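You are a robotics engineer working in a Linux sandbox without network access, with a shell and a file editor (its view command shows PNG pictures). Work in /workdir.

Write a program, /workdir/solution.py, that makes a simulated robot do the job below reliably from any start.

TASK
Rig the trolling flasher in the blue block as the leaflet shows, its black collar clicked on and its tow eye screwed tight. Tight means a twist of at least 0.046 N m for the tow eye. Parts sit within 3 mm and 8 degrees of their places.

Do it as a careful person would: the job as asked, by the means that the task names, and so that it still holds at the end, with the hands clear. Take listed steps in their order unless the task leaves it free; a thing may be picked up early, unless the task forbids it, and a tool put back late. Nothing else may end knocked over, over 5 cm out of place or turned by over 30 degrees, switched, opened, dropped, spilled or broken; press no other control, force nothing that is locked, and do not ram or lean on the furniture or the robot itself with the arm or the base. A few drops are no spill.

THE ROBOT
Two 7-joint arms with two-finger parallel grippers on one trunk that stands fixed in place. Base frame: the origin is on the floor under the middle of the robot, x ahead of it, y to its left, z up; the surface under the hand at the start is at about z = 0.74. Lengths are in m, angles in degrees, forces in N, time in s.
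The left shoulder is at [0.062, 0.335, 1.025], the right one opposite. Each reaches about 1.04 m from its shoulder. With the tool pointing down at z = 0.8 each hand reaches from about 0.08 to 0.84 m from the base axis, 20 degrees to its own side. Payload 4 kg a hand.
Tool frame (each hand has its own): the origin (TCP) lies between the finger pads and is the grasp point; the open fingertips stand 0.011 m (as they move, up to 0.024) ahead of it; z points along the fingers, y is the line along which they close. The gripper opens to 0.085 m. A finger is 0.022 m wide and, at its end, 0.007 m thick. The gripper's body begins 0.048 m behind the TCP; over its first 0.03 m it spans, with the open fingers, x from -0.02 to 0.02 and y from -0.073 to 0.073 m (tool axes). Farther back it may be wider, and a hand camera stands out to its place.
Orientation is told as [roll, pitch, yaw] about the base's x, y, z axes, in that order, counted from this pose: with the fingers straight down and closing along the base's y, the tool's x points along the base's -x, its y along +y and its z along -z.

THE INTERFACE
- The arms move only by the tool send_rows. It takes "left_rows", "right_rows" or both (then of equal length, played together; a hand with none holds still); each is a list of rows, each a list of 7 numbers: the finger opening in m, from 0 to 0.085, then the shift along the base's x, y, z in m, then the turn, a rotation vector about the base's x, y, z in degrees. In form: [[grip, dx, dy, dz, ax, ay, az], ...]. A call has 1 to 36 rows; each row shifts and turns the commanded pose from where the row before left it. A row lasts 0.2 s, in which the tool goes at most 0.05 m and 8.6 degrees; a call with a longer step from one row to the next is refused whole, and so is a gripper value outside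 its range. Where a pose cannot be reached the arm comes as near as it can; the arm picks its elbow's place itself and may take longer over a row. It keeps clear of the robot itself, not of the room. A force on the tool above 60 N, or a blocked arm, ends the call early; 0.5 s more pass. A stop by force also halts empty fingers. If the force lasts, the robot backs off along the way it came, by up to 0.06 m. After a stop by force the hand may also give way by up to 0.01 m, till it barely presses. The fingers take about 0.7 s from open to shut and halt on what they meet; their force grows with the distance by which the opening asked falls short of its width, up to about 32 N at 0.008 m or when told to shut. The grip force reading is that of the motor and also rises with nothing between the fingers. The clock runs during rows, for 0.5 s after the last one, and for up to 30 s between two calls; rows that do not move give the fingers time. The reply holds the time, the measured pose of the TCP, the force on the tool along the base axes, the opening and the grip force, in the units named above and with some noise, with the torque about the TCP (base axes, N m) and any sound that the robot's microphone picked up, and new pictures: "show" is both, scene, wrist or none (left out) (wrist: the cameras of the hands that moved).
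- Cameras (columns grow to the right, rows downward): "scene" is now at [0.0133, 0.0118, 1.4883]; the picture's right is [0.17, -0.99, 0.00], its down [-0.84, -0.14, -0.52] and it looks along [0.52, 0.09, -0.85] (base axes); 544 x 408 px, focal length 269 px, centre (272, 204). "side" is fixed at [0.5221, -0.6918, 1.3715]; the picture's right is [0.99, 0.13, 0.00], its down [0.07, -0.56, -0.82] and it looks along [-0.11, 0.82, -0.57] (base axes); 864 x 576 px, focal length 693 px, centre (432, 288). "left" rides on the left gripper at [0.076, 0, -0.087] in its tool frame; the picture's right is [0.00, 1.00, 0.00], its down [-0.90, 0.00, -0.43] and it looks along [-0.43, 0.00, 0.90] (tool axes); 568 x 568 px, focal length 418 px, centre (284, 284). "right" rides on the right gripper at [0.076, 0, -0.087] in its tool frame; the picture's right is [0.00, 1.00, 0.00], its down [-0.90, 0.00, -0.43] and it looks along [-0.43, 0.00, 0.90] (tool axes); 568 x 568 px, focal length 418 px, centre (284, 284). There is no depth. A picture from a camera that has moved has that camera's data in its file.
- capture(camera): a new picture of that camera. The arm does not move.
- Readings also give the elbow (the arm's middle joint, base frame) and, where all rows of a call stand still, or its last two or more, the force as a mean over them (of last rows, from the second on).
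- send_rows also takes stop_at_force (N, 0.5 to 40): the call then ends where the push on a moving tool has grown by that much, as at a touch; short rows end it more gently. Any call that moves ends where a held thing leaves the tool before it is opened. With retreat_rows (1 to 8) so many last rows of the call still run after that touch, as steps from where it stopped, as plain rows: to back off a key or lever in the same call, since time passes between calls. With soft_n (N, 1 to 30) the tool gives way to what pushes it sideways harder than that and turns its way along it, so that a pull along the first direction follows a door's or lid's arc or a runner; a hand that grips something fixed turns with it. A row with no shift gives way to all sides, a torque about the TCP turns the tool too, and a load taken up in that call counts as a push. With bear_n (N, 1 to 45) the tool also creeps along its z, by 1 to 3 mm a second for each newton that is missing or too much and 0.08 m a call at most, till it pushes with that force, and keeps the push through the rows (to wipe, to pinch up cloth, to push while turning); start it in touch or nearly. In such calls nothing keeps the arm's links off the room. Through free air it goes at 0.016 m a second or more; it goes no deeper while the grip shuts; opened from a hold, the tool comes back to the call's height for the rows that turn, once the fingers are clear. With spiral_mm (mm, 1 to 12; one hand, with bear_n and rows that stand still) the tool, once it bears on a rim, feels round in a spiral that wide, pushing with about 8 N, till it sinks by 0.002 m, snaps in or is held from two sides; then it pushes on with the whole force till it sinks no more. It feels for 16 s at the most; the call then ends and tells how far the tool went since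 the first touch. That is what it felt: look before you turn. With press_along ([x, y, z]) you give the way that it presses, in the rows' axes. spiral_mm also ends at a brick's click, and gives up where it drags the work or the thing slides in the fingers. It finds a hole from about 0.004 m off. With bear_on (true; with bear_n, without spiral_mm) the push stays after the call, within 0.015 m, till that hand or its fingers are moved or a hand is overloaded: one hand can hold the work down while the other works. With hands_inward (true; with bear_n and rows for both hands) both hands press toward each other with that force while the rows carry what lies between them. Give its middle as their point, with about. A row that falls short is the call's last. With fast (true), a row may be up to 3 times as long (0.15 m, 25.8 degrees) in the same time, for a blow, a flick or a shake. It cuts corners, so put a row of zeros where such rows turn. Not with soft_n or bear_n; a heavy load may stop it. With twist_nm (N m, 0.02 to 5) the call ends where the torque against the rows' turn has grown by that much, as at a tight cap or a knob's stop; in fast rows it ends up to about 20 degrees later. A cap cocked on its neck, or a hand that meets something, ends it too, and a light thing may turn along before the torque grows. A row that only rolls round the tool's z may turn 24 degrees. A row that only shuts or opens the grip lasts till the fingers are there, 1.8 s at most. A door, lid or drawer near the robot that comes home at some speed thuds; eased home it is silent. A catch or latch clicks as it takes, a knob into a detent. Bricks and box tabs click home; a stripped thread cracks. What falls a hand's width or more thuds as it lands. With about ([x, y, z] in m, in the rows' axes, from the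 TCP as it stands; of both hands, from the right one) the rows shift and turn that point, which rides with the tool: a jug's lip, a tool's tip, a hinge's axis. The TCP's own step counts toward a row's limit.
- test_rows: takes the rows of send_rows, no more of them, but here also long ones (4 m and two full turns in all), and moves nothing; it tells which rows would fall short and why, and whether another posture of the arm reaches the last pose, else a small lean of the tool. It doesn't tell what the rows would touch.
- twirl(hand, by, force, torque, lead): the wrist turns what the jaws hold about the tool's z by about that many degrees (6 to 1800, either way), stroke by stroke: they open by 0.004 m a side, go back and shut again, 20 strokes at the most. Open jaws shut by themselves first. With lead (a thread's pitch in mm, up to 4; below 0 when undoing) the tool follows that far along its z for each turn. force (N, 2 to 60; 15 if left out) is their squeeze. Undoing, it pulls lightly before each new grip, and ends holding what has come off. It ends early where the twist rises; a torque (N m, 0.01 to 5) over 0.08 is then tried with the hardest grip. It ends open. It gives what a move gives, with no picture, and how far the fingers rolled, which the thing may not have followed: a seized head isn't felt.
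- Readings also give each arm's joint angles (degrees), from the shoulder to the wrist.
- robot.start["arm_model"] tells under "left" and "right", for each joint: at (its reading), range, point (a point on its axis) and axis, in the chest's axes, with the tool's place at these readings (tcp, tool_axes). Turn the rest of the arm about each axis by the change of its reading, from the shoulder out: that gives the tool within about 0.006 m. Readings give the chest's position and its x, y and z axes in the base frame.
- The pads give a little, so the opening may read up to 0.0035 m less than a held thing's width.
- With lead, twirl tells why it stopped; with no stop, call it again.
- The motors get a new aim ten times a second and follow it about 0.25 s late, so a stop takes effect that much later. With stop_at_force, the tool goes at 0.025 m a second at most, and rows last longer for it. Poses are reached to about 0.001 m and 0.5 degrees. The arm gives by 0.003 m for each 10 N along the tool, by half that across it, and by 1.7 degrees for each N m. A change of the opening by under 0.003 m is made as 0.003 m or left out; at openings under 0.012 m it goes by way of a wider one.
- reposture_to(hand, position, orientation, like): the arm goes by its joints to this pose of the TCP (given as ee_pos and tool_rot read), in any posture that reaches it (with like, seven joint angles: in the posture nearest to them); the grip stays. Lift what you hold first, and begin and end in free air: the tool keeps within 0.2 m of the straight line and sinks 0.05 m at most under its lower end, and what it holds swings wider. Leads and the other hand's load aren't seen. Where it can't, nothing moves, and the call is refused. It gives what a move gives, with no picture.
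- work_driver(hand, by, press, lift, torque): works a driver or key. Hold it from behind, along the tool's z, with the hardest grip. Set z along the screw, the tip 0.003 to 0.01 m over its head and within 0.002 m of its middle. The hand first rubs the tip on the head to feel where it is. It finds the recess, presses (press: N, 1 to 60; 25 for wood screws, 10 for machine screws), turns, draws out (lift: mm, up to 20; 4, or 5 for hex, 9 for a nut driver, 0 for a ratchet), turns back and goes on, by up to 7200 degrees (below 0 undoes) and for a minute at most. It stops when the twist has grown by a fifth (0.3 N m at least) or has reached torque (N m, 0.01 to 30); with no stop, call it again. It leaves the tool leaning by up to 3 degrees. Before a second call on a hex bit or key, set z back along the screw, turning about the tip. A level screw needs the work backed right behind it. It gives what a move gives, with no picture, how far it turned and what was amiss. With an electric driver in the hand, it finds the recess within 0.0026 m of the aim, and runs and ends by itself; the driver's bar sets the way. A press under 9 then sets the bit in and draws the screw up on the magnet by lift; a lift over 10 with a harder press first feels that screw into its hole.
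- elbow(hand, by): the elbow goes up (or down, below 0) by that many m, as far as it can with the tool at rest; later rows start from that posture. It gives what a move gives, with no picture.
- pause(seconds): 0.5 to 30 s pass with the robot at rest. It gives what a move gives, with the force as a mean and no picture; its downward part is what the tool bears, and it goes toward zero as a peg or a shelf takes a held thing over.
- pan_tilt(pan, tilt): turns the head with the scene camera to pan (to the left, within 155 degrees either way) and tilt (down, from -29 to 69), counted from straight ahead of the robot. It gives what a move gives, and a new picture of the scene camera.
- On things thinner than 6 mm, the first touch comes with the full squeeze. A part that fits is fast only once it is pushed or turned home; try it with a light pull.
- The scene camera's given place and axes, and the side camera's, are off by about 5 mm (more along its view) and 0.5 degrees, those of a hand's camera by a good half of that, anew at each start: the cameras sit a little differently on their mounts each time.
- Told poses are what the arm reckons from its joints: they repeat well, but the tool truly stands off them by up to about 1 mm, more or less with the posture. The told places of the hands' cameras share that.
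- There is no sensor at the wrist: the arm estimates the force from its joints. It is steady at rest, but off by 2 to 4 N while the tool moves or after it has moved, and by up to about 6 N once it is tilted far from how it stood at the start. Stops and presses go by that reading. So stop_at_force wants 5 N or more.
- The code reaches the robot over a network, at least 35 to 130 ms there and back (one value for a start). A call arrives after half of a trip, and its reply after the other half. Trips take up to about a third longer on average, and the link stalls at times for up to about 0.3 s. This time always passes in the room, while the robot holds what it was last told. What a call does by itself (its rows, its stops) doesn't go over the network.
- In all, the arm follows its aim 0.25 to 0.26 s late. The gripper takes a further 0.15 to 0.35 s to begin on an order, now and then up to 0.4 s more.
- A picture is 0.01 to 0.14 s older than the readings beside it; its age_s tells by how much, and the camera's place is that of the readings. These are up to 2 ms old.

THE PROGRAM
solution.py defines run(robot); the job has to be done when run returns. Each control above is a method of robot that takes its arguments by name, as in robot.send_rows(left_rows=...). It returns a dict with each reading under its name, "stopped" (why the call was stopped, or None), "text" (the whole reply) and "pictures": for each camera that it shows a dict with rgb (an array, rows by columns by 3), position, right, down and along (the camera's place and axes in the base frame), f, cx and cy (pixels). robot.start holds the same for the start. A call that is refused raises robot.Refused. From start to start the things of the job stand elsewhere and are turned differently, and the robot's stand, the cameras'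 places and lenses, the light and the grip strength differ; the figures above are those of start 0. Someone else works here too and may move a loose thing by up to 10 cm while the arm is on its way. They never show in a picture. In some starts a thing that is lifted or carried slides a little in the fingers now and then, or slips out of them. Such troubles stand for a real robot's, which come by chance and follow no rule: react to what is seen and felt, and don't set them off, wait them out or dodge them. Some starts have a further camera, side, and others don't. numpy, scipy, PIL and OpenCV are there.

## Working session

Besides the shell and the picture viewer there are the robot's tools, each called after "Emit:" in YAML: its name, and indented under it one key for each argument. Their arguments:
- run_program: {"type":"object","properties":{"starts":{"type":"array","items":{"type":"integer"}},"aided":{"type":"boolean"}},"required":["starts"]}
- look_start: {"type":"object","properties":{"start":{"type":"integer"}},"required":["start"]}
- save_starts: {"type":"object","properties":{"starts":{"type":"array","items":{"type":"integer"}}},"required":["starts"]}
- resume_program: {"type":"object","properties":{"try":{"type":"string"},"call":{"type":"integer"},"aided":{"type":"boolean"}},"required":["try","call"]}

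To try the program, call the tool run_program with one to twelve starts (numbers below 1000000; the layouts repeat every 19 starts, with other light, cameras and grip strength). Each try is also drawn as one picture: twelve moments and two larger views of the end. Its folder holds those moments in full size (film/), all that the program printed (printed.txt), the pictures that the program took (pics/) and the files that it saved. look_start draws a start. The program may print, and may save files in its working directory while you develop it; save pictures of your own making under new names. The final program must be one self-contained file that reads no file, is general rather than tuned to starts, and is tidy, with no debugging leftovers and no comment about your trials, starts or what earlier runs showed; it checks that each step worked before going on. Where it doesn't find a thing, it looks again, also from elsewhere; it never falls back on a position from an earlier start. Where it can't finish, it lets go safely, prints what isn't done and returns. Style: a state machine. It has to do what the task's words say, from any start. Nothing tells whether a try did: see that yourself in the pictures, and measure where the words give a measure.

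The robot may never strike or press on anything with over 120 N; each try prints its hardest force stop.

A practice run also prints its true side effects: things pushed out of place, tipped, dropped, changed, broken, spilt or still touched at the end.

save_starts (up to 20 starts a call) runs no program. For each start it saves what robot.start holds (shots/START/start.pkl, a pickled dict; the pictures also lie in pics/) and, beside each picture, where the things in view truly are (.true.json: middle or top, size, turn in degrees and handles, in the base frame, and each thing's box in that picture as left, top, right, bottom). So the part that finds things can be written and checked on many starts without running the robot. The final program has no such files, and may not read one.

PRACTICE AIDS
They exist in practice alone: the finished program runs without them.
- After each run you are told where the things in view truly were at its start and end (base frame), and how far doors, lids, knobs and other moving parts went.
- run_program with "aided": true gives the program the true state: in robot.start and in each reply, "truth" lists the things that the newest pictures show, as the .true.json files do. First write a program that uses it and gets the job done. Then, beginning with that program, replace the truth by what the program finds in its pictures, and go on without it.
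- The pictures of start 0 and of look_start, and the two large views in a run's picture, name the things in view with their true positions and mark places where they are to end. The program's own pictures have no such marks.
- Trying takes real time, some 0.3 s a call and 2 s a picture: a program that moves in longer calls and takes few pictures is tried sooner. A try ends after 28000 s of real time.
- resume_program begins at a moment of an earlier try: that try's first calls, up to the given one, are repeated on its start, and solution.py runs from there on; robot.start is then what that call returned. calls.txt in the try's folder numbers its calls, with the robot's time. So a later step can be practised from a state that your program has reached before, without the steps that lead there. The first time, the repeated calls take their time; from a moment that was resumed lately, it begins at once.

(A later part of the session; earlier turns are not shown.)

```bash
cd /workdir; cat src/a_geom.py src/b_arm.py
```

```text
"""Rigs the trolling flasher in the blue block, in the order of its leaflet."""
import collections
import contextlib
import copy
import itertools

import cv2
import numpy as np
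from scipy.spatial import cKDTree
from scipy.spatial.transform import Rotation

MM = 0.001
UP = np.array([0.0, 0.0, 1.0])
FINGERS_DOWN = np.diag([-1.0, 1.0, -1.0])
TABLE_Z, BOARD_Z = 0.74, 0.758
QUARTER = np.array([[0.0, 1.0], [-1.0, 0.0]])


class Trouble(Exception):
    """A step did not work out."""


# ---------------------------------------------------------------- geometry

def unit(v):
    v = np.asarray(v, float)
    return v / np.maximum(np.linalg.norm(v, axis=-1, keepdims=True), 1e-12)


def norm(v):
    return np.linalg.norm(v, axis=-1)


def turn(rotvec):
    """Rotation matrix of a rotation vector in radians."""
    x, y, z = rotvec
    angle = np.sqrt(x * x + y * y + z * z) + 1e-15
    k = np.array([[0, -z, y], [z, 0, -x], [-y, x, 0]]) / angle
    return np.eye(3) + np.sin(angle) * k + (1 - np.cos(angle)) * k @ k


def rotvec(R):
    return Rotation.from_matrix(R).as_rotvec()


def spin(degrees):
    return turn(UP * np.radians(degrees))


def heading(degrees):
    return spin(degrees)[:, 0]


def pitch(degrees):
    return turn([0, np.radians(degrees), 0])


def tipped(az, degrees):
    """The turn that leans the vertical toward az."""
    return turn(heading(az + 90) * np.radians(degrees))


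def azimuth(v):
    return np.degrees(np.arctan2(v[1], v[0]))


def wrap(degrees, period=360.0):
    return (degrees + period / 2) % period - period / 2


def lean(axis):
    """Angle between an axis and the vertical, in degrees."""
    return np.degrees(np.arccos(np.clip(axis[2], -1, 1)))


def angle_between(A, B):
    """How far two sets of axes are turned from each other, in degrees."""
    return np.degrees(np.arccos(np.clip((np.sum(A * B) - 1) / 2, -1, 1)))


def swing(a, b):
    """Shortest rotation that takes direction a to direction b."""
    a, b = unit(a), unit(b)
    normal = np.cross(a, b)
    if norm(normal) < 1e-9:
        normal = np.cross(a, [0.6, 0.8, 0.0] if abs(a[2]) > 0.5 else UP) * 1e-9
    return turn(unit(normal) * np.arctan2(norm(normal), a @ b))


def hand(az, tilt):
    """Tool axes with the camera side toward az; tilt swings the fingers that way, camera on top."""
    return spin(az) @ pitch(-tilt) @ np.diag([1.0, -1.0, -1.0])


def hand_angles(R):
    az = azimuth(R[:, 1]) + 90
    return wrap(az), np.degrees(np.arctan2(R[:, 2] @ heading(az), -R[2, 2]))


def at_height(p, z):
    return np.array([p[0], p[1], z])


class Pose:
    """Place and axes of a frame."""

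    def __init__(self, p=(0, 0, 0), R=None):
        self.p = np.array(p, float)
        self.R = np.eye(3) if R is None else np.array(R, float)

    def __call__(self, points):
        return np.asarray(points) @ self.R.T + self.p

    def __matmul__(self, other):
        return Pose(self(other.p), self.R @ other.R)

    def local(self, points):
        return (np.asarray(points) - self.p) @ self.R

    def inverse(self):
        return Pose(-self.p @ self.R, self.R.T)

    def shifted(self, by):
        return Pose(self.p + by, self.R)

    def nudged(self, x):
        return Pose(self.p + x[:3], turn(x[3:]) @ self.R)

    @property
    def axis(self):
        return self.R[:, 2]

    @property
    def yaw(self):
        return azimuth(self.R[:, 0])


# ---------------------------------------------------------------- pictures

def sample(img, uv):
    shape = uv.shape[:-1]
    flat = uv.reshape(shape[0], -1, 2).astype(np.float32)
    got = cv2.remap(img, flat[..., 0], flat[..., 1], cv2.INTER_LINEAR, borderMode=cv2.BORDER_REPLICATE)
    return got.reshape(*shape, -1)


def segment(a, b, count):
    """Points along a straight edge, and its direction at each."""
    a, b = np.array(a, float), np.array(b, float)
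    return a + (np.arange(count)[:, None] + 0.5) / count * (b - a), np.tile(unit(b - a), (count, 1))


def stack(pieces):
    return tuple(np.concatenate(column) for column in zip(*pieces))


def refine(residuals, x, sigma, rounds=2, prior=None):
    """Gauss-Newton steps on residuals(x), with a prior of spread sigma."""
    x, sigma = np.array(x, float), np.asarray(sigma, float)
    prior = np.zeros(len(x)) if prior is None else prior
    for _ in range(rounds):
        r = residuals(x)
        J = np.array([(residuals(x + step) - r) * 100 for step in np.diag(sigma) / 100]).T
        x -= sigma * np.linalg.solve(J.T @ J + np.eye(len(x)), J.T @ r + (x - prior) / sigma)
    return x


class View:
    """A picture with the pose of its camera (axes: right, down, along)."""

    def __init__(self, picture, camera, tool=None, opening=0.085):
        self.rgb = np.asarray(picture["rgb"])[..., :3]
        self.camera, self.tool, self.opening, self.bench = camera, tool, opening, None
        self.f = picture["f"]
        self.centre = np.array([picture["cx"], picture["cy"]]) - 0.5
        self.size = np.array(self.rgb.shape[1::-1])
        self.img = cv2.GaussianBlur((self.rgb.astype(np.float32) / 255) ** 0.6, (0, 0), 0.7)
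        self.covered = finger_mask(self) if tool else np.zeros(self.rgb.shape[:2], np.uint8)

    def in_hand(self, held=Pose()):
        """The same picture, with its camera given in the frame of the tool or of what it holds."""
        view = copy.copy(self)
        view.camera, view.tool = (self.tool @ held).inverse() @ self.camera, held.inverse()
        return view

    def project(self, points):
        q = self.camera.local(points)
        return q[..., :2] / np.maximum(q[..., 2:], 1e-3) * self.f + self.centre

    def pixels(self):
        return np.dstack(np.meshgrid(*map(np.arange, self.size)))

    def contains(self, uv, margin=3):
        return np.all((uv >= margin) & (uv < self.size - margin), axis=-1)

    def rays(self, uv):
        xy = (np.asarray(uv, float) - self.centre) / self.f
        return np.concatenate([xy, np.ones_like(xy[..., :1])], -1) @ self.camera.R.T

    def hit(self, uv, z):
        """Where pixels lie in the level plane at height z."""
        d = self.rays(uv)
        return self.camera.p + d * (z - self.camera.p[2]) / d[..., 2:]

    def outline(self, points, tangents):
        """Pixels of edge points, and the edges' normals there."""
        uv = self.project(points)
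        return uv, unit(self.project(points + 1e-4 * tangents) - uv) @ QUARTER

    def contrast(self, uv, normals, reach, sign=None):
        """Edge strength along the normals, in steps of half a pixel."""
        steps = np.arange(-reach - 1, reach + 1.01, 0.5)
        line = uv[:, None] + steps[None, :, None] * normals[:, None]
        side = 1.5 * (normals @ QUARTER)[:, None]
        profile = (sample(self.img, line - side) + sample(self.img, line) + sample(self.img, line + side)) / 3
        slope = profile[:, 2:] - profile[:, :-2]
        strength = norm(slope)
        if sign is not None:
            signed = np.maximum(0, slope.sum(2) * sign[:, None] / np.sqrt(3))
            strength = np.where(sign[:, None] == 0, strength, signed)
        return steps[1:-1], strength

    def nearest_edges(self, uv, normals, reach, sign=None):
        """Offset and strength of the best edge near each pixel."""
        steps, g = self.contrast(uv, normals, reach, sign)
        peak = (g[:, 1:-1] >= g[:, :-2]) & (g[:, 1:-1] > g[:, 2:])
        merit = peak * np.sqrt(g[:, 1:-1]) * np.exp(-0.5 * (steps[1:-1] / reach) ** 2)
        k, i = merit.argmax(1) + 1, np.arange(len(uv))
        a, b, c = g[i, k - 1], g[i, k], g[i, k + 1]
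        offset = steps[k] + 0.5 * np.clip(0.5 * (a - c) / np.minimum(a - 2 * b + c, -1e-6), -0.5, 0.5)
        return offset, b * (merit.max(1) > 0)


# ---------------------------------------------------------------- the hand

CAMERA_MOUNT = Pose([0.0762, 0, -0.0867], np.array([[0, 1, 0], [-0.9023, 0, -0.4311], [-0.4311, 0, 0.9023]]).T)
PAD_HALF, PAD_LENGTH, OPEN = 11 * MM, 37.5 * MM, 0.085


def fingertip(opening):
    """How far the fingertips stand ahead of the TCP."""
    return np.sqrt(57.15 ** 2 - (opening / MM / 2 - 5.3) ** 2) * MM - 32.9 * MM


def pad_edges():
    """Edges of the open pads in the tool frame, with the way to their brighter side."""
    face, tip = 42.6, 10.4
    lines = [((11, face + 1.35, -25), (11, face + 1.35, 5), 14, (0, 1, 0)),
             ((11, face + 6.45, -25), (11, face + 6.45, -8), 8, (0, -1, 0)),
             ((11, face + 2, -27.1), (11, face + 5.5, -27.1), 6, (0, 0, 1)),
             ((-11, face, -25), (-11, face, 5), 14, (0, -1, 0)),
             ((-6, face, tip), (5, face, tip), 8, (0, -1, 0)),
             ((10, face + 1.5, 8.1), (10, face + 5, 8.1), 5, (0, 0, 0))]
    pieces = []
    for mirror in ([1, 1, 1], [1, -1, 1]):
        for a, b, count, bright in lines:
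            points, tangents = segment(a, b, count)
            pieces.append((points * mirror * MM, tangents * mirror, np.tile(bright, (count, 1)) * mirror))
    return stack(pieces)


def find_mount(picture):
    """The camera's pose on the hand, from where it sees the open pads."""
    points, tangents, bright = pad_edges()
    sigma = np.repeat([2.5 * MM, 0.004], 3)
    view = View(picture, CAMERA_MOUNT)

    def pixels(x):
        view.camera = CAMERA_MOUNT.nudged(x)
        return view.project(points)

    target, normals = view.outline(points, tangents)
    sign = np.sign(np.round(((view.project(points + 1e-4 * bright) - target) * normals).sum(1), 6))
    gray = cv2.GaussianBlur(view.img.mean(2), (0, 0), 1.5)
    slope = np.dstack([cv2.Sobel(gray, -1, 1, 0), cv2.Sobel(gray, -1, 0, 1)]) / 8
    shifts = np.mgrid[-42:43:1.5, -42:43:1.5].reshape(2, -1).T
    for side in np.split(np.arange(len(points)), 2):
        g = (sample(slope, target[side, None] + shifts) * normals[side, None]).sum(2) * sign[side, None]
        target[side] += shifts[np.clip(g, -0.02, 0.02).mean(0).argmax()]
    x = refine(lambda x: (pixels(x) - target).ravel() / 10, np.zeros(6), sigma)
    for reach in (6, 4, 3, 2, 2):
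        uv = pixels(x)
        offset, strength = view.nearest_edges(uv, normals, reach, sign)
        target = uv + normals * offset[:, None]
        for _ in range(3):
            miss = ((pixels(x) - target) * normals).sum(1)
            weight = np.clip(strength / 0.02, 0, 1) / np.sqrt(1 + (4 * miss / reach) ** 2) / 0.4
            x = refine(lambda x: ((pixels(x) - target) * normals).sum(1) * weight, x, sigma, 1)
    return CAMERA_MOUNT.nudged(x)


class Chain:
    """Kinematics of one arm, to tell in advance what it can reach and where its elbow will go."""

    def __init__(self, start, name):
        model = start["arm_model"][name]
        chest = Pose(start["chest position"], np.array(start["chest axes"]).T)
        self.zero, self.limits = np.array(model["at"]), np.array(model["range"])
        self.points, self.axes = chest(model["point"]), unit(np.array(model["axis"]) @ chest.R.T)
        self.tool = chest @ Pose(model["tcp"], Rotation.from_matrix(np.array(model["tool_axes"]).T).as_matrix())
        self.shoulder = self.points[1]

    def forward(self, q):
        """The tool's pose, and a point and the axis of each joint."""
        R, t = np.eye(3), np.zeros(3)
        points, axes = np.zeros((7, 3)), np.zeros((7, 3))
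        for i, angle in enumerate(np.radians(q - self.zero)):
            points[i], axes[i] = R @ self.points[i] + t, R @ self.axes[i]
            R = R @ turn(self.axes[i] * angle)
            t = points[i] - R @ self.points[i]
        return Pose(t, R) @ self.tool, points, axes

    def wrist(self, pose):
        """The wrist's place for a tool pose, from the shoulder."""
        return pose.p - 0.31 * pose.axis - self.shoulder

    def solve(self, q, pose, rounds, free=1.0):
        """The joint angles nearest to q that give a pose, or None."""
        for _ in range(rounds):
            tool, points, axes = self.forward(q)
            error = np.r_[pose.p - tool.p, 0.3 * rotvec(pose.R @ tool.R.T)]
            if norm(error) < 4e-4:
                return q
            J = np.vstack([np.cross(axes, tool.p - points).T, 0.3 * axes.T]) * free
            dq = np.degrees(J.T @ np.linalg.solve(J @ J.T + 2e-5 * np.eye(6), error))
            q = q + dq * min(1, 30 / abs(dq).max())
        return None

    def within(self, q):
        """Whether the joints are off their stops, with the wrist bent the usual way and the upper arm not leaning back."""
        return np.all((q > self.limits[:, 0] + 4) & (q < self.limits[:, 1] - 3)) and q[5] > 8 and q[1] > -20

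    def postures(self, pose):
        """Joint angles for a pose, those with the elbow highest first."""
        wrist = self.wrist(pose)
        for swivel in (0, 20, -20, 45, -45) if 0.265 < norm(wrist) < 0.728 else ():
            seed = np.array([azimuth(wrist) * self.axes[0, 2] + 0.7 * swivel, 35, swivel, 100, 0, 50, 0])
            q = self.solve(seed, pose, 25, np.arange(7) != 2)
            if q is not None and wrap(q[5]) < 0:
                q = self.solve(q * [1, 1, 1, 1, 1, -1, 1] + [0, 0, 0, 0, 180, 0, 180], pose, 6)
            if q is not None and self.within(wrap(q)):
                yield wrap(q)

    def follow(self, q, poses):
        """The joint angles along a path of small steps; None if it meets a stop or whips the arm round."""
        track = []
        for pose in poses:
            last, q = q, self.solve(q, pose, 6)
            if q is None or not self.within(q) or (track and abs(q - last).max() > 13):
                return None
            track.append(q)
        return track

    def hops(self, a, b):
        """Stops on the straight way by the joints from a to b, between which the tool neither swings wide nor sags."""
        places = np.array([self.forward(q)[0].p for q in np.linspace(a, b, 9)])
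        swings = norm(places - np.linspace(places[0], places[-1], 9)).max()
        if swings < 0.12 and places[[0, -1], 2].min() - places[:, 2].min() < 0.03 and abs(b - a).max() < 165:
            return [b]
        return self.hops(a, (a + b) / 2) + self.hops((a + b) / 2, b)

    def lifted(self, q, height):
        """A posture like q with the tool at a height at least, drawn toward the shoulder if that is out of reach."""
        pose = self.forward(q)[0]
        pose = pose.shifted(UP * max(0.0, height - pose.p[2]))
        while norm(self.wrist(pose)) > 0.71:
            pose = pose.shifted(-0.01 * unit(self.wrist(pose) * [1, 1, 0]))
        return self.solve(q, pose, 25)


class Arm:
    """One arm with its gripper and camera. Rows are steps of the commanded pose, which is kept as aim."""

    def __init__(self, robot, name):
        self.robot, self.name = robot, name
        self.chain = Chain(robot.start, name)
        self.mount = CAMERA_MOUNT
        self.load, self.held, self.lost, self.width = None, None, None, 0.0
        self.read(robot.start)
        self.aim, self.grip = self.pose, min(OPEN, self.opening)
        self.heard = ""

    def read(self, reply):
        self.reply = reply
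        angles = Rotation.from_euler("xyz", reply[self.name + "_tool_rot"], degrees=True)
        self.pose = Pose(reply[self.name + "_ee_pos"], angles.as_matrix() @ FINGERS_DOWN)
        self.opening = reply[self.name + "_opening"]
        self.force = np.array(reply[self.name + "_force"])
        self.joints = np.array(reply[self.name + "_joint angles"])

    def rows(self, poses, step=0.045, turn_step=8.0):
        rows, last = [], self.aim
        for pose in poses:
            change = np.r_[pose.p - last.p, np.degrees(rotvec(pose.R @ last.R.T))]
            count = int(np.ceil(max(norm(change[:3]) / step, norm(change[3:]) / turn_step, 1e-9)))
            rows += [[self.grip, *map(float, change / count)]] * count
            last = pose
        return rows

    def move(self, *poses, step=0.045, turn_step=8.0, rest=0, show=None, **options):
        """Moves through poses and tells whether it got to the last."""
        rows = self.rows(poses, step, turn_step) + [[self.grip, 0, 0, 0, 0, 0, 0]] * rest
        for first in range(0, len(rows), 36):
            batch = rows[first:first + 36]
            if show and first + 36 >= len(rows):
                options["show"] = show
            self.read(self.robot.send_rows(**{self.name + "_rows": batch}, **options))
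            self.heard += self.reply["text"]
            for row in batch:
                self.aim = self.aim.nudged(np.r_[row[1:4], np.radians(row[4:])])
            astray = norm(self.pose.p - self.aim.p) > 6 * MM or norm(rotvec(self.pose.R @ self.aim.R.T)) > 0.04
            if self.reply["stopped"] or astray or "bear_n" in options:
                self.aim = self.pose
                self.check_load()
                return False
            self.check_load()
        return True

    def press(self, force, way, *poses, rest=4, turn_step=0.7):
        """Pushes along a way, also while it moves slowly through poses."""
        self.move(*poses, step=0.004, turn_step=turn_step, rest=rest, bear_n=force, press_along=list(map(float, way)))

    def take_stock(self):
        """Reads anew where the arm is, after a call that was broken off."""
        self.read(self.robot.pause(seconds=0.5))
        self.aim = self.pose

    def check_load(self):
        if self.load and self.opening < max(self.width / 2, self.width - 5 * MM):
            name, self.load, self.lost = self.load.kind.name, None, self.pose @ self.held
            raise Trouble("the %s slipped from the fingers" % name)

    def settle(self, pose, point=(0, 0, 0), rise=9 * MM):
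        """Comes down to a pose again and again, aiming off till a point of the tool stands where it should."""
        offset = np.zeros(3)
        for _ in range(4):
            aim = pose.shifted(offset)
            self.move(aim.shifted([2 * MM, 2 * MM, rise]), *[aim.shifted(UP * rise * k / 6) for k in (3, 2, 1, 0)], rest=1)
            miss = pose(point) - self.pose(point)
            if norm(miss[:2]) < 0.35 * MM:
                break
            offset += 0.8 * np.clip(miss, -2 * MM, 2 * MM)

    def slide(self, by, step=0.045, **options):
        return self.move(self.aim.shifted(by), step=step, **options)

    def set_grip(self, opening, rest=2):
        self.grip = float(np.clip(opening, 0, OPEN))
        self.move(rest=rest)

    def reposture(self, pose, joints):
        angles = Rotation.from_matrix(pose.R @ FINGERS_DOWN).as_euler("xyz", degrees=True)
        try:
            self.read(self.robot.reposture_to(hand=self.name, position=pose.p.tolist(), orientation=angles.tolist(),
                                              like=joints.tolist()))
        except self.robot.Refused:
            return False
        self.aim = pose if norm(pose.p - self.pose.p) < 4 * MM else self.pose
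        self.check_load()
        return True

    def look(self, *poses, **options):
        """A picture of the hand's camera, taken at rest after the given move."""
        self.move(*poses, rest=2, show="wrist", **options)
        pictures = self.reply["pictures"]
        picture = pictures.get(self.name) or self.robot.capture(camera=self.name)["pictures"][self.name]
        return View(picture, self.pose @ self.mount, self.pose, self.opening)
```

```bash
cd /workdir; cat src/c_shapes.py
```

```text
# ---------------------------------------------------------------- shapes (sizes in mm)

def circle(count):
    angles = (np.arange(count) + 0.5) * 2 * np.pi / count
    return np.c_[np.cos(angles), np.sin(angles), np.zeros(count)]


def ring_edge(radius, z):
    out = circle(int(np.clip(radius / MM * 3, 16, 48)))
    return out * radius + UP * z, np.cross(UP, out), out


class Round:
    """A turned, convex piece: (radius, height) from its foot up, round a bore with chamfered mouths."""

    def __init__(self, outline, bore=0.0, mouths=(0.7, 0.7), place=None, crease=60):
        self.r, self.z = np.array(outline, float).T * MM
        self.crease = np.cos(np.radians(crease))
        self.bore, self.mouths, self.place = bore * MM, np.array(mouths) * MM, place or Pose()
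        r, z = np.r_[0, self.r, 0], np.r_[self.z[0], self.z, self.z[-1]]
        self.normals = unit(np.c_[np.diff(z), -np.diff(r)])
        self.anchors = np.c_[r[:-1], z[:-1]]
        self.corners = np.concatenate([circle(20) * r + UP * z for r, z in zip(self.r, self.z)])

    def edges(self, eye):
        pieces = []
        for k, (r, z) in enumerate(zip(self.r, self.z)):
            points, tangents, out = ring_edge(r, z)
            below, above = (n[0] * (out @ eye - r) + n[1] * (eye[2] - z) > 0 for n in self.normals[k:k + 2])
            keep = below | above if self.normals[k] @ self.normals[k + 1] < self.crease else below != above
            pieces.append((points[keep], tangents[keep]))
        for k, (nr, nz) in enumerate(self.normals[1:-1]):
            cosine = (self.r[k] - nz * (eye[2] - self.z[k]) / max(nr, 1e-6)) / max(np.hypot(*eye[:2]), 1e-6)
            for angle in np.arctan2(eye[1], eye[0]) + np.array([1, -1]) * np.arccos(cosine) if abs(cosine) < 1 else ():
                out = np.array([np.cos(angle), np.sin(angle), 0])
                a, b = (out * self.r[j] + UP * self.z[j] for j in (k, k + 1))
                pieces.append(segment(a, b, int(np.clip(norm(b - a) / (1.5 * MM), 1, 40))))
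        if self.bore:
            pieces += [ring_edge(self.bore, z)[:2] for z in (self.z[0] + self.mouths[0], self.z[-1] - self.mouths[1])]
        return stack(pieces)

    def holds(self, points):
        r, z = np.hypot(points[..., 0], points[..., 1]), points[..., 2]
        mouth = np.maximum(0, np.maximum(self.z[0] + self.mouths[0] - z, z - self.z[-1] + self.mouths[1]))
        inner = self.bore + mouth + 0.1 * MM if self.bore else -1
        return (z > self.z[0]) & (z < self.z[-1]) & (r > inner) & (r < np.interp(z, self.z, self.r) - 0.15 * MM)

    def draw(self, mask, pixels):
        patch = fill(np.zeros_like(mask), cv2.convexHull(pixels(self.corners)))
        if self.bore > 3 * MM:
            ends = [fill(np.zeros_like(mask), pixels(circle(20) * self.bore + UP * z)) for z in self.z[[0, -1]]]
            patch &= ~(ends[0] & ends[1])
        mask |= patch

    def cloud(self):
        points = []
        for z in np.linspace(self.z[0], self.z[-1], int((self.z[-1] - self.z[0]) / (5 * MM)) + 2):
            outer = np.interp(z, self.z, self.r)
            for r in np.arange(outer, 0, -8 * MM):
                points.append(circle(int(r / MM * 1.3) + 3) * r + UP * z)
        return np.concatenate(points)


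class Rod(Round):
    """A stretch of the shaft; only its two sides count as edges."""

    def __init__(self, low, high):
        super().__init__([(1.95, low), (1.95, high)])

    def edges(self, eye):
        side, count = unit(np.cross(UP, eye)) * self.r[0], int(np.clip((self.z[1] - self.z[0]) / (2 * MM), 8, 50))
        return stack([segment(way + UP * self.z[0], way + UP * self.z[1], count) for way in (side, -side)])


class Box:
    def __init__(self, low, high, place=None):
        self.low, self.high, self.place = np.array(low) * MM, np.array(high) * MM, place or Pose()
        self.corners = np.array([np.where([i & 1, i & 2, i & 4], self.high, self.low) for i in range(8)])

    def edges(self, eye):
        pairs = [(self.corners[i], self.corners[i | bit]) for bit in (1, 2, 4) for i in range(8) if not i & bit]
        return stack([segment(a, b, int(np.clip(norm(b - a) / (2.5 * MM), 2, 16))) for a, b in pairs])

    def holds(self, points):
        return np.all((points > self.low + 0.1 * MM) & (points < self.high - 0.1 * MM), axis=-1)

    def draw(self, mask, pixels):
        fill(mask, cv2.convexHull(pixels(self.corners)))

    def cloud(self):
        axes = [np.linspace(a, b, int((b - a) / (6 * MM)) + 2) for a, b in zip(self.low, self.high)]
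        grid = np.stack(np.meshgrid(*axes), -1).reshape(-1, 3)
        return grid[~self.holds(grid)]


class Sheet:
    """A thin flat piece, given by its rim and a round hole."""

    def __init__(self, rim, place=None, bore=0.0):
        self.corners, self.place, self.bore = np.c_[rim, np.zeros(len(rim))] * MM, place or Pose(), bore * MM

    def edges(self, eye):
        pairs = zip(self.corners, np.roll(self.corners, -1, 0))
        rim = [segment(a, b, max(1, round(norm(b - a) / (3 * MM)))) for a, b in pairs]
        return stack(rim + [ring_edge(self.bore, 0)[:2]] * (self.bore > 0))

    def holds(self, points):
        return np.zeros(points.shape[:-1], bool)

    def draw(self, mask, pixels):
        fill(mask, pixels(self.corners))

    def cloud(self):
        low, high = self.corners.min(0), self.corners.max(0)
        step = max(5 * MM, norm(high - low) / 30)
        grid = np.mgrid[low[0]:high[0]:step, low[1]:high[1]:step, 0:1].reshape(3, -1).T
        rim = (self.corners[:, :2] / MM).astype(np.float32)
        inside = np.array([cv2.pointPolygonTest(rim, tuple(point[:2] / MM), True) > 1 for point in grid])
        return np.concatenate([self.edges(None)[0][::2], grid[inside & (norm(grid) > self.bore)]])


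def fill(mask, polygon):
    return cv2.fillPoly(mask, [np.round(np.reshape(polygon, (-1, 2)) * 16).astype(np.int32)], 1, shift=4)


class Shape:
    """A thing made of pieces; its z is its axis, counted from its foot."""

    SIGHT_STEPS = np.array([0.5, 1, 1.7, 2.6, 3.8, 5.5, 8, 11, 15, 19, 24, 30, 38, 48]) * MM

    def __init__(self, *pieces, face=None):
        self.pieces, self.face = pieces, face
        self.corners = np.concatenate([piece.place(piece.corners) for piece in pieces])
        self.cloud = np.concatenate([piece.place(piece.cloud()) for piece in pieces])
        self.height = self.corners[:, 2].max()
        self.middle = UP * self.height / 2
        self.radius = norm(self.corners - self.middle).max()

    def showing(self, R):
        """What shows of it: of a mirror-bright part that stands, its top face alone."""
        return self.face if self.face and lean(R[:, 2]) < 20 else self

    def edges(self, eye):
        """Edge points that can be seen from eye, and their directions."""
        found = []
        for piece in self.pieces:
            points, tangents = piece.edges(piece.place.local(eye))
            found.append((piece.place(points), tangents @ piece.place.R.T))
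        points, tangents = stack(found)
        sight = unit(eye - points)
        line = points[:, None] + self.SIGHT_STEPS[:, None] * sight[:, None]
        hidden = np.any([piece.holds(piece.place.local(line)).any(1) for piece in self.pieces], axis=0)
        keep = ~hidden & (abs((sight * tangents).sum(1)) < 0.995)
        return points[keep], tangents[keep]

    def draw(self, view, pose, mask=None, corner=(0, 0)):
        mask = np.zeros(view.size[::-1], np.uint8) if mask is None else mask
        for piece in self.pieces:
            frame = pose @ piece.place
            piece.draw(mask, lambda points: (view.project(frame(points)) - corner).astype(np.float32))
        return mask

    def raised(self, height):
        """Its pieces, moved up along its axis."""
        pieces = [copy.copy(piece) for piece in self.pieces]
        for piece in pieces:
            piece.place = piece.place.shifted(UP * height)
        return pieces

    def resting(self, R, xy, floor):
        """The pose with these axes whose middle is over xy and that touches the floor."""
        return Pose(at_height(xy - R @ self.middle, floor - (self.corners @ R[2]).min()), R)


class Plan:
    """A shape as seen from straight above."""

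    def __init__(self, shape, pose):
        size = int(shape.radius / MM) + 30
        self.corner, drawn = pose(shape.middle)[:2] - size * MM, np.zeros((2 * size, 2 * size), np.uint8)
        for piece in shape.pieces:
            piece.draw(drawn, lambda points: (((pose @ piece.place)(points)[:, :2] - self.corner)[:, ::-1] / MM).astype(np.float32))
        self.distance = (cv2.distanceTransform(1 - drawn, cv2.DIST_L2, 5) - cv2.distanceTransform(drawn, cv2.DIST_L2, 5)) * MM

    def outside(self, points):
        """How far points lie outside its outline."""
        cells = np.round((points[:, :2] - self.corner) / MM).astype(int)
        return self.distance[tuple(np.clip(cells, 0, len(self.distance) - 1).T)]

    def around(self, gap):
        return self.corner + np.argwhere(abs(self.distance - gap) < 0.5 * MM) * MM


def star_half_width(out):
    return 90 - np.sqrt(60.1 ** 2 - out ** 2)


def leaf_half_width(out):
    return np.sqrt(59.4 ** 2 - out ** 2) - 43.9


def star_rim():
    out = np.linspace(-39.3, 39.3, 15)
    return np.concatenate([np.c_[star_half_width(out), out] @ spin(angle)[:2, :2].T for angle in (0, 90, 180, 270)])


def leaf_rim():
    z = np.linspace(0, 80, 17)
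    half = leaf_half_width(z - 40)
    return np.r_[np.c_[half, z], np.c_[-half, z][-2:0:-1]]


ON_EDGE = turn([np.pi / 2, 0, 0])
BORE = 2.35
BEAD = Shape(Round([(4.4, 0), (5.9, 1.5), (6.5, 3.8), (6.5, 6.2), (5.9, 8.5), (4.4, 10)], BORE))
KEEL = Shape(Round([(7, 0), (9, 2.2), (9, 13.8), (7, 16)], BORE), face=Shape(Round([(9, 13.8), (7, 16)], BORE, crease=40)))
BUSH = Shape(Round([(12.5, 0), (13, 0.5), (13, 7.2), (12.2, 8)], BORE, (0.7, 0)),
             Round([(7.2, 8), (7.2, 17), (6.3, 18)], BORE, (0, 0.7)))
COLLAR = Shape(Round([(12.4, 0), (13, 0.6), (13, 6.9), (12.4, 7.5)], 7.5, (0.5, 0.5)))
CARRIER = Shape(Round([(7.5, 0), (7.5, 33.3), (6.8, 34)], BORE),
                *[Box((7, -3.35, 0), (35.5, 3.35, 21), Pose(R=spin(angle))) for angle in (0, 90, 180, 270)],
                *[Sheet([(11.5, -1.7), (33, -1.7), (33, 1.7), (11.5, 1.7)], Pose(UP * 21 * MM, spin(angle))) for angle in (0, 90, 180, 270)])
TUBE = Shape(Round([(5, 0), (5.5, 0.5), (5.5, 50.3), (5, 50.8)], BORE))
HOOD = Shape(Round([(31, 0), (31, 8.3), (30.3, 9)], BORE, (0.7, 0)), Round([(7.8, 9), (7.8, 18.3), (7.1, 19)], BORE, (0, 0.7)))
CONE = Shape(Round([(9.5, 0), (10, 0.5), (10, 7.5), (5.5, 15)], BORE), face=Shape(Round([(5.5, 13), (5.5, 15)], BORE)))
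EYE = Shape(Round([(6, 0), (6.4, 2.5), (6.4, 9.5), (3.5, 11.8)]),
            Round([(5.7, -1), (6.4, -0.4), (6.4, 0.4), (5.7, 1)], 4.4, (0, 0), Pose([0, 0, 17 * MM], ON_EDGE)))
STAR = Shape(Sheet(star_rim(), Pose(UP * 0.8 * MM), bore=22))
STAR_ROUND = Shape(Round([(60, 0), (60, 1.2)]))
LEAF = Shape(Sheet(leaf_rim(), Pose(R=ON_EDGE)))
TAB = Shape(Box((-5.7, -2, 0), (5.7, 2, 22)), Round([(5, 22), (5, 25)]))
SHAFT = Shape(*TAB.pieces, Rod(25, 223))
BLOCK = Shape(Box((-50, -35, 0), (50, 35, 22)))
EASEL = Pose(R=pitch(-68))
LEAFLET = Shape(Sheet([(0, -210), (60, -210), (60, 210), (0, 210)], EASEL))
BOARD = Shape(Box((-150, -380, -18), (150, 380, 0)))

# What belongs to a thing and stays when it is taken, in that thing's frame.
STANDS = {
    LEAFLET: Shape(*[Sheet([(-3, y), (305, y), (305, y + 115), (-3, y + 115)], EASEL) for y in range(-230, 230, 115)]),
    BLOCK: Shape(*[Box((near, -24, 0), (near + 12, 24, 8), Pose(R=spin(90 * k))) for k, near in enumerate((50, 35, 50, 35))]),
    SHAFT: Shape(*[Box((top, -half, z - 6), (14, half, z + 6)) for top, half in ((2, 15), (-7, 5)) for z in (94, 164)]),
    STAR: Shape(Round([(14, -20), (14, 0)]), Round([(7, 0), (7, 8)])),
    LEAF: Shape(Box((-16, -22.5, -6), (16, 22.5, 0)), Box((-14, -4, 0), (14, 4, 16))),
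    TUBE: Shape(Round([(2.2, 0), (2.2, 12)]))}


def hand_boxes(opening):
    """The hand as boxes in the tool frame: pads, fingers, links, body, camera and wrist."""
    face, tip = opening / 2 / MM, fingertip(opening) / MM
    sided = [((-11, face, tip - 37.5), (11, face + 6.5, tip)),
             ((-8, face + 6, tip - 22), (8, face + 13, tip - 2)),
             ((-14, face + 1, tip - 50), (14, face + 20, tip - 22)),
             ((-20, min(face, 8), -62), (20, face / 2 + 46, tip - 47))]
    boxes = sided + [((a[0], -b[1], a[2]), (b[0], -a[1], b[2])) for a, b in sided]
    boxes += [((-20, -73, -105), (20, 73, -52)), ((-38, -42, -150), (38, 42, -100)), ((-56, -20, -123), (-34, 20, -84)),
              ((60, -18, -118), (99, 18, -83)), ((30, -48, -172), (84, 48, -135)), ((-46, -46, -260), (46, 46, -150)),
              ((-75, -75, -385), (75, 75, -260))]
    return np.array(boxes) * MM


def finger_mask(view):
    """The pixels of a hand's picture that its own fingers cover."""
    mask = np.zeros(view.size[::-1], np.uint8)
    for low, high in hand_boxes(view.opening)[:9]:
        fill(mask, cv2.convexHull(view.project(view.tool(Box(low / MM, high / MM).corners)).astype(np.float32)))
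    return cv2.dilate(mask, np.ones((5, 5), np.uint8))


# ---------------------------------------------------------------- fitting shapes to pictures

def seen_edges(shape, pose, view):
    points, tangents = shape.edges(pose.local(view.camera.p))
    uv, normals = view.outline(pose(points), tangents @ pose.R.T)
    keep = view.contains(uv, 6)
    if view.bench:
        keep &= (pose(points)[:, 2] > BOARD_Z - 3 * MM) | (view.bench.inset(view.hit(uv, BOARD_Z)) < -0.5 * MM)
    pixel = np.round(uv[keep]).astype(int)
    keep[keep] = view.covered[pixel[:, 1], pixel[:, 0]] == 0
    return points[keep], uv[keep], normals[keep]


def fit(shape, pose, views, shift, tilt, reaches=(6, 4, 3, 2, 2), prior=None, pivot=None):
    """Fits a shape's edges to pictures; shift (m) and tilt (degrees) say how far it may be off the prior.

    Gives the pose and the share of its edges that were found.
    """
    prior = prior or pose
    pivot = shape.middle if pivot is None else pivot
    sigma = np.r_[np.broadcast_to(shift, 3), np.radians(np.broadcast_to(tilt, 3))]
    base = Pose(prior(pivot), prior.R)
    x = np.r_[pose(pivot) - base.p, rotvec(pose.R @ prior.R.T)]
    share = 0.0

    def placed(x):
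        return base.nudged(x) @ Pose(-pivot)

    for reach in reaches:
        marks = []
        for view in views:
            points, uv, normals = seen_edges(shape, placed(x), view)
            if len(points) > 3:
                offset, strength = view.nearest_edges(uv, normals, reach)
                marks.append((view, points, uv + normals * offset[:, None], normals, strength))
        if not marks:
            return pose, 0.0

        def misses(x):
            now = placed(x)
            return np.concatenate([((view.project(now(points)) - target) * normals).sum(1)
                                   for view, points, target, normals, _ in marks])

        strength = np.concatenate([mark[4] for mark in marks])
        for _ in range(2):
            weight = np.clip(strength / 0.04, 0, 1) / np.sqrt(1 + (3 * misses(x) / reach) ** 2) / 1.2
            x = refine(lambda x: misses(x) * weight, x, sigma, 1)
        share = np.mean(np.clip(strength / 0.025, 0, 1) * np.exp(-0.5 * (misses(x) / 0.9) ** 2))
    return placed(x), share


def best_move(shape, pose, views, moves, pivot=None):
    """Tries a grid spanned by two small moves (shift and turn), and gives the pose with the most contrast at its edges."""
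    pivot = shape.middle if pivot is None else pivot

    def moved(u):
        return Pose(pose(pivot), pose.R).nudged(np.asarray(u) @ moves) @ Pose(-pivot)

    seen = []
    for view in views:
        points, uv, normals = seen_edges(shape, pose, view)
        if len(points) > 5:
            flow = np.stack([view.project(moved(u)(points)) - view.project(moved(-u)(points)) for u in np.eye(2)], 1) / 2
            seen.append((view, uv, normals, flow))
    if not seen:
        return pose
    count = int(np.clip(max(norm(flow).max() for *_, flow in seen), 3, 45))
    grid = np.mgrid[-count:count + 1, -count:count + 1].reshape(2, -1).T / count
    grid = grid[norm(grid) <= 1]
    merit = 0
    for view, uv, normals, flow in seen:
        spots = uv[:, None] + grid @ flow
        g = norm(sample(view.img, spots + normals[:, None]) - sample(view.img, spots - normals[:, None]))
        merit = merit + np.sqrt(np.minimum(g, 0.15)).mean(0)
    return moved(grid[(merit * (1 - 0.08 * norm(grid) ** 2)).argmax()])


def shifts(*ways):
    return np.c_[ways, np.zeros((len(ways), 3))]


LEVEL = np.eye(3)[:2]
```

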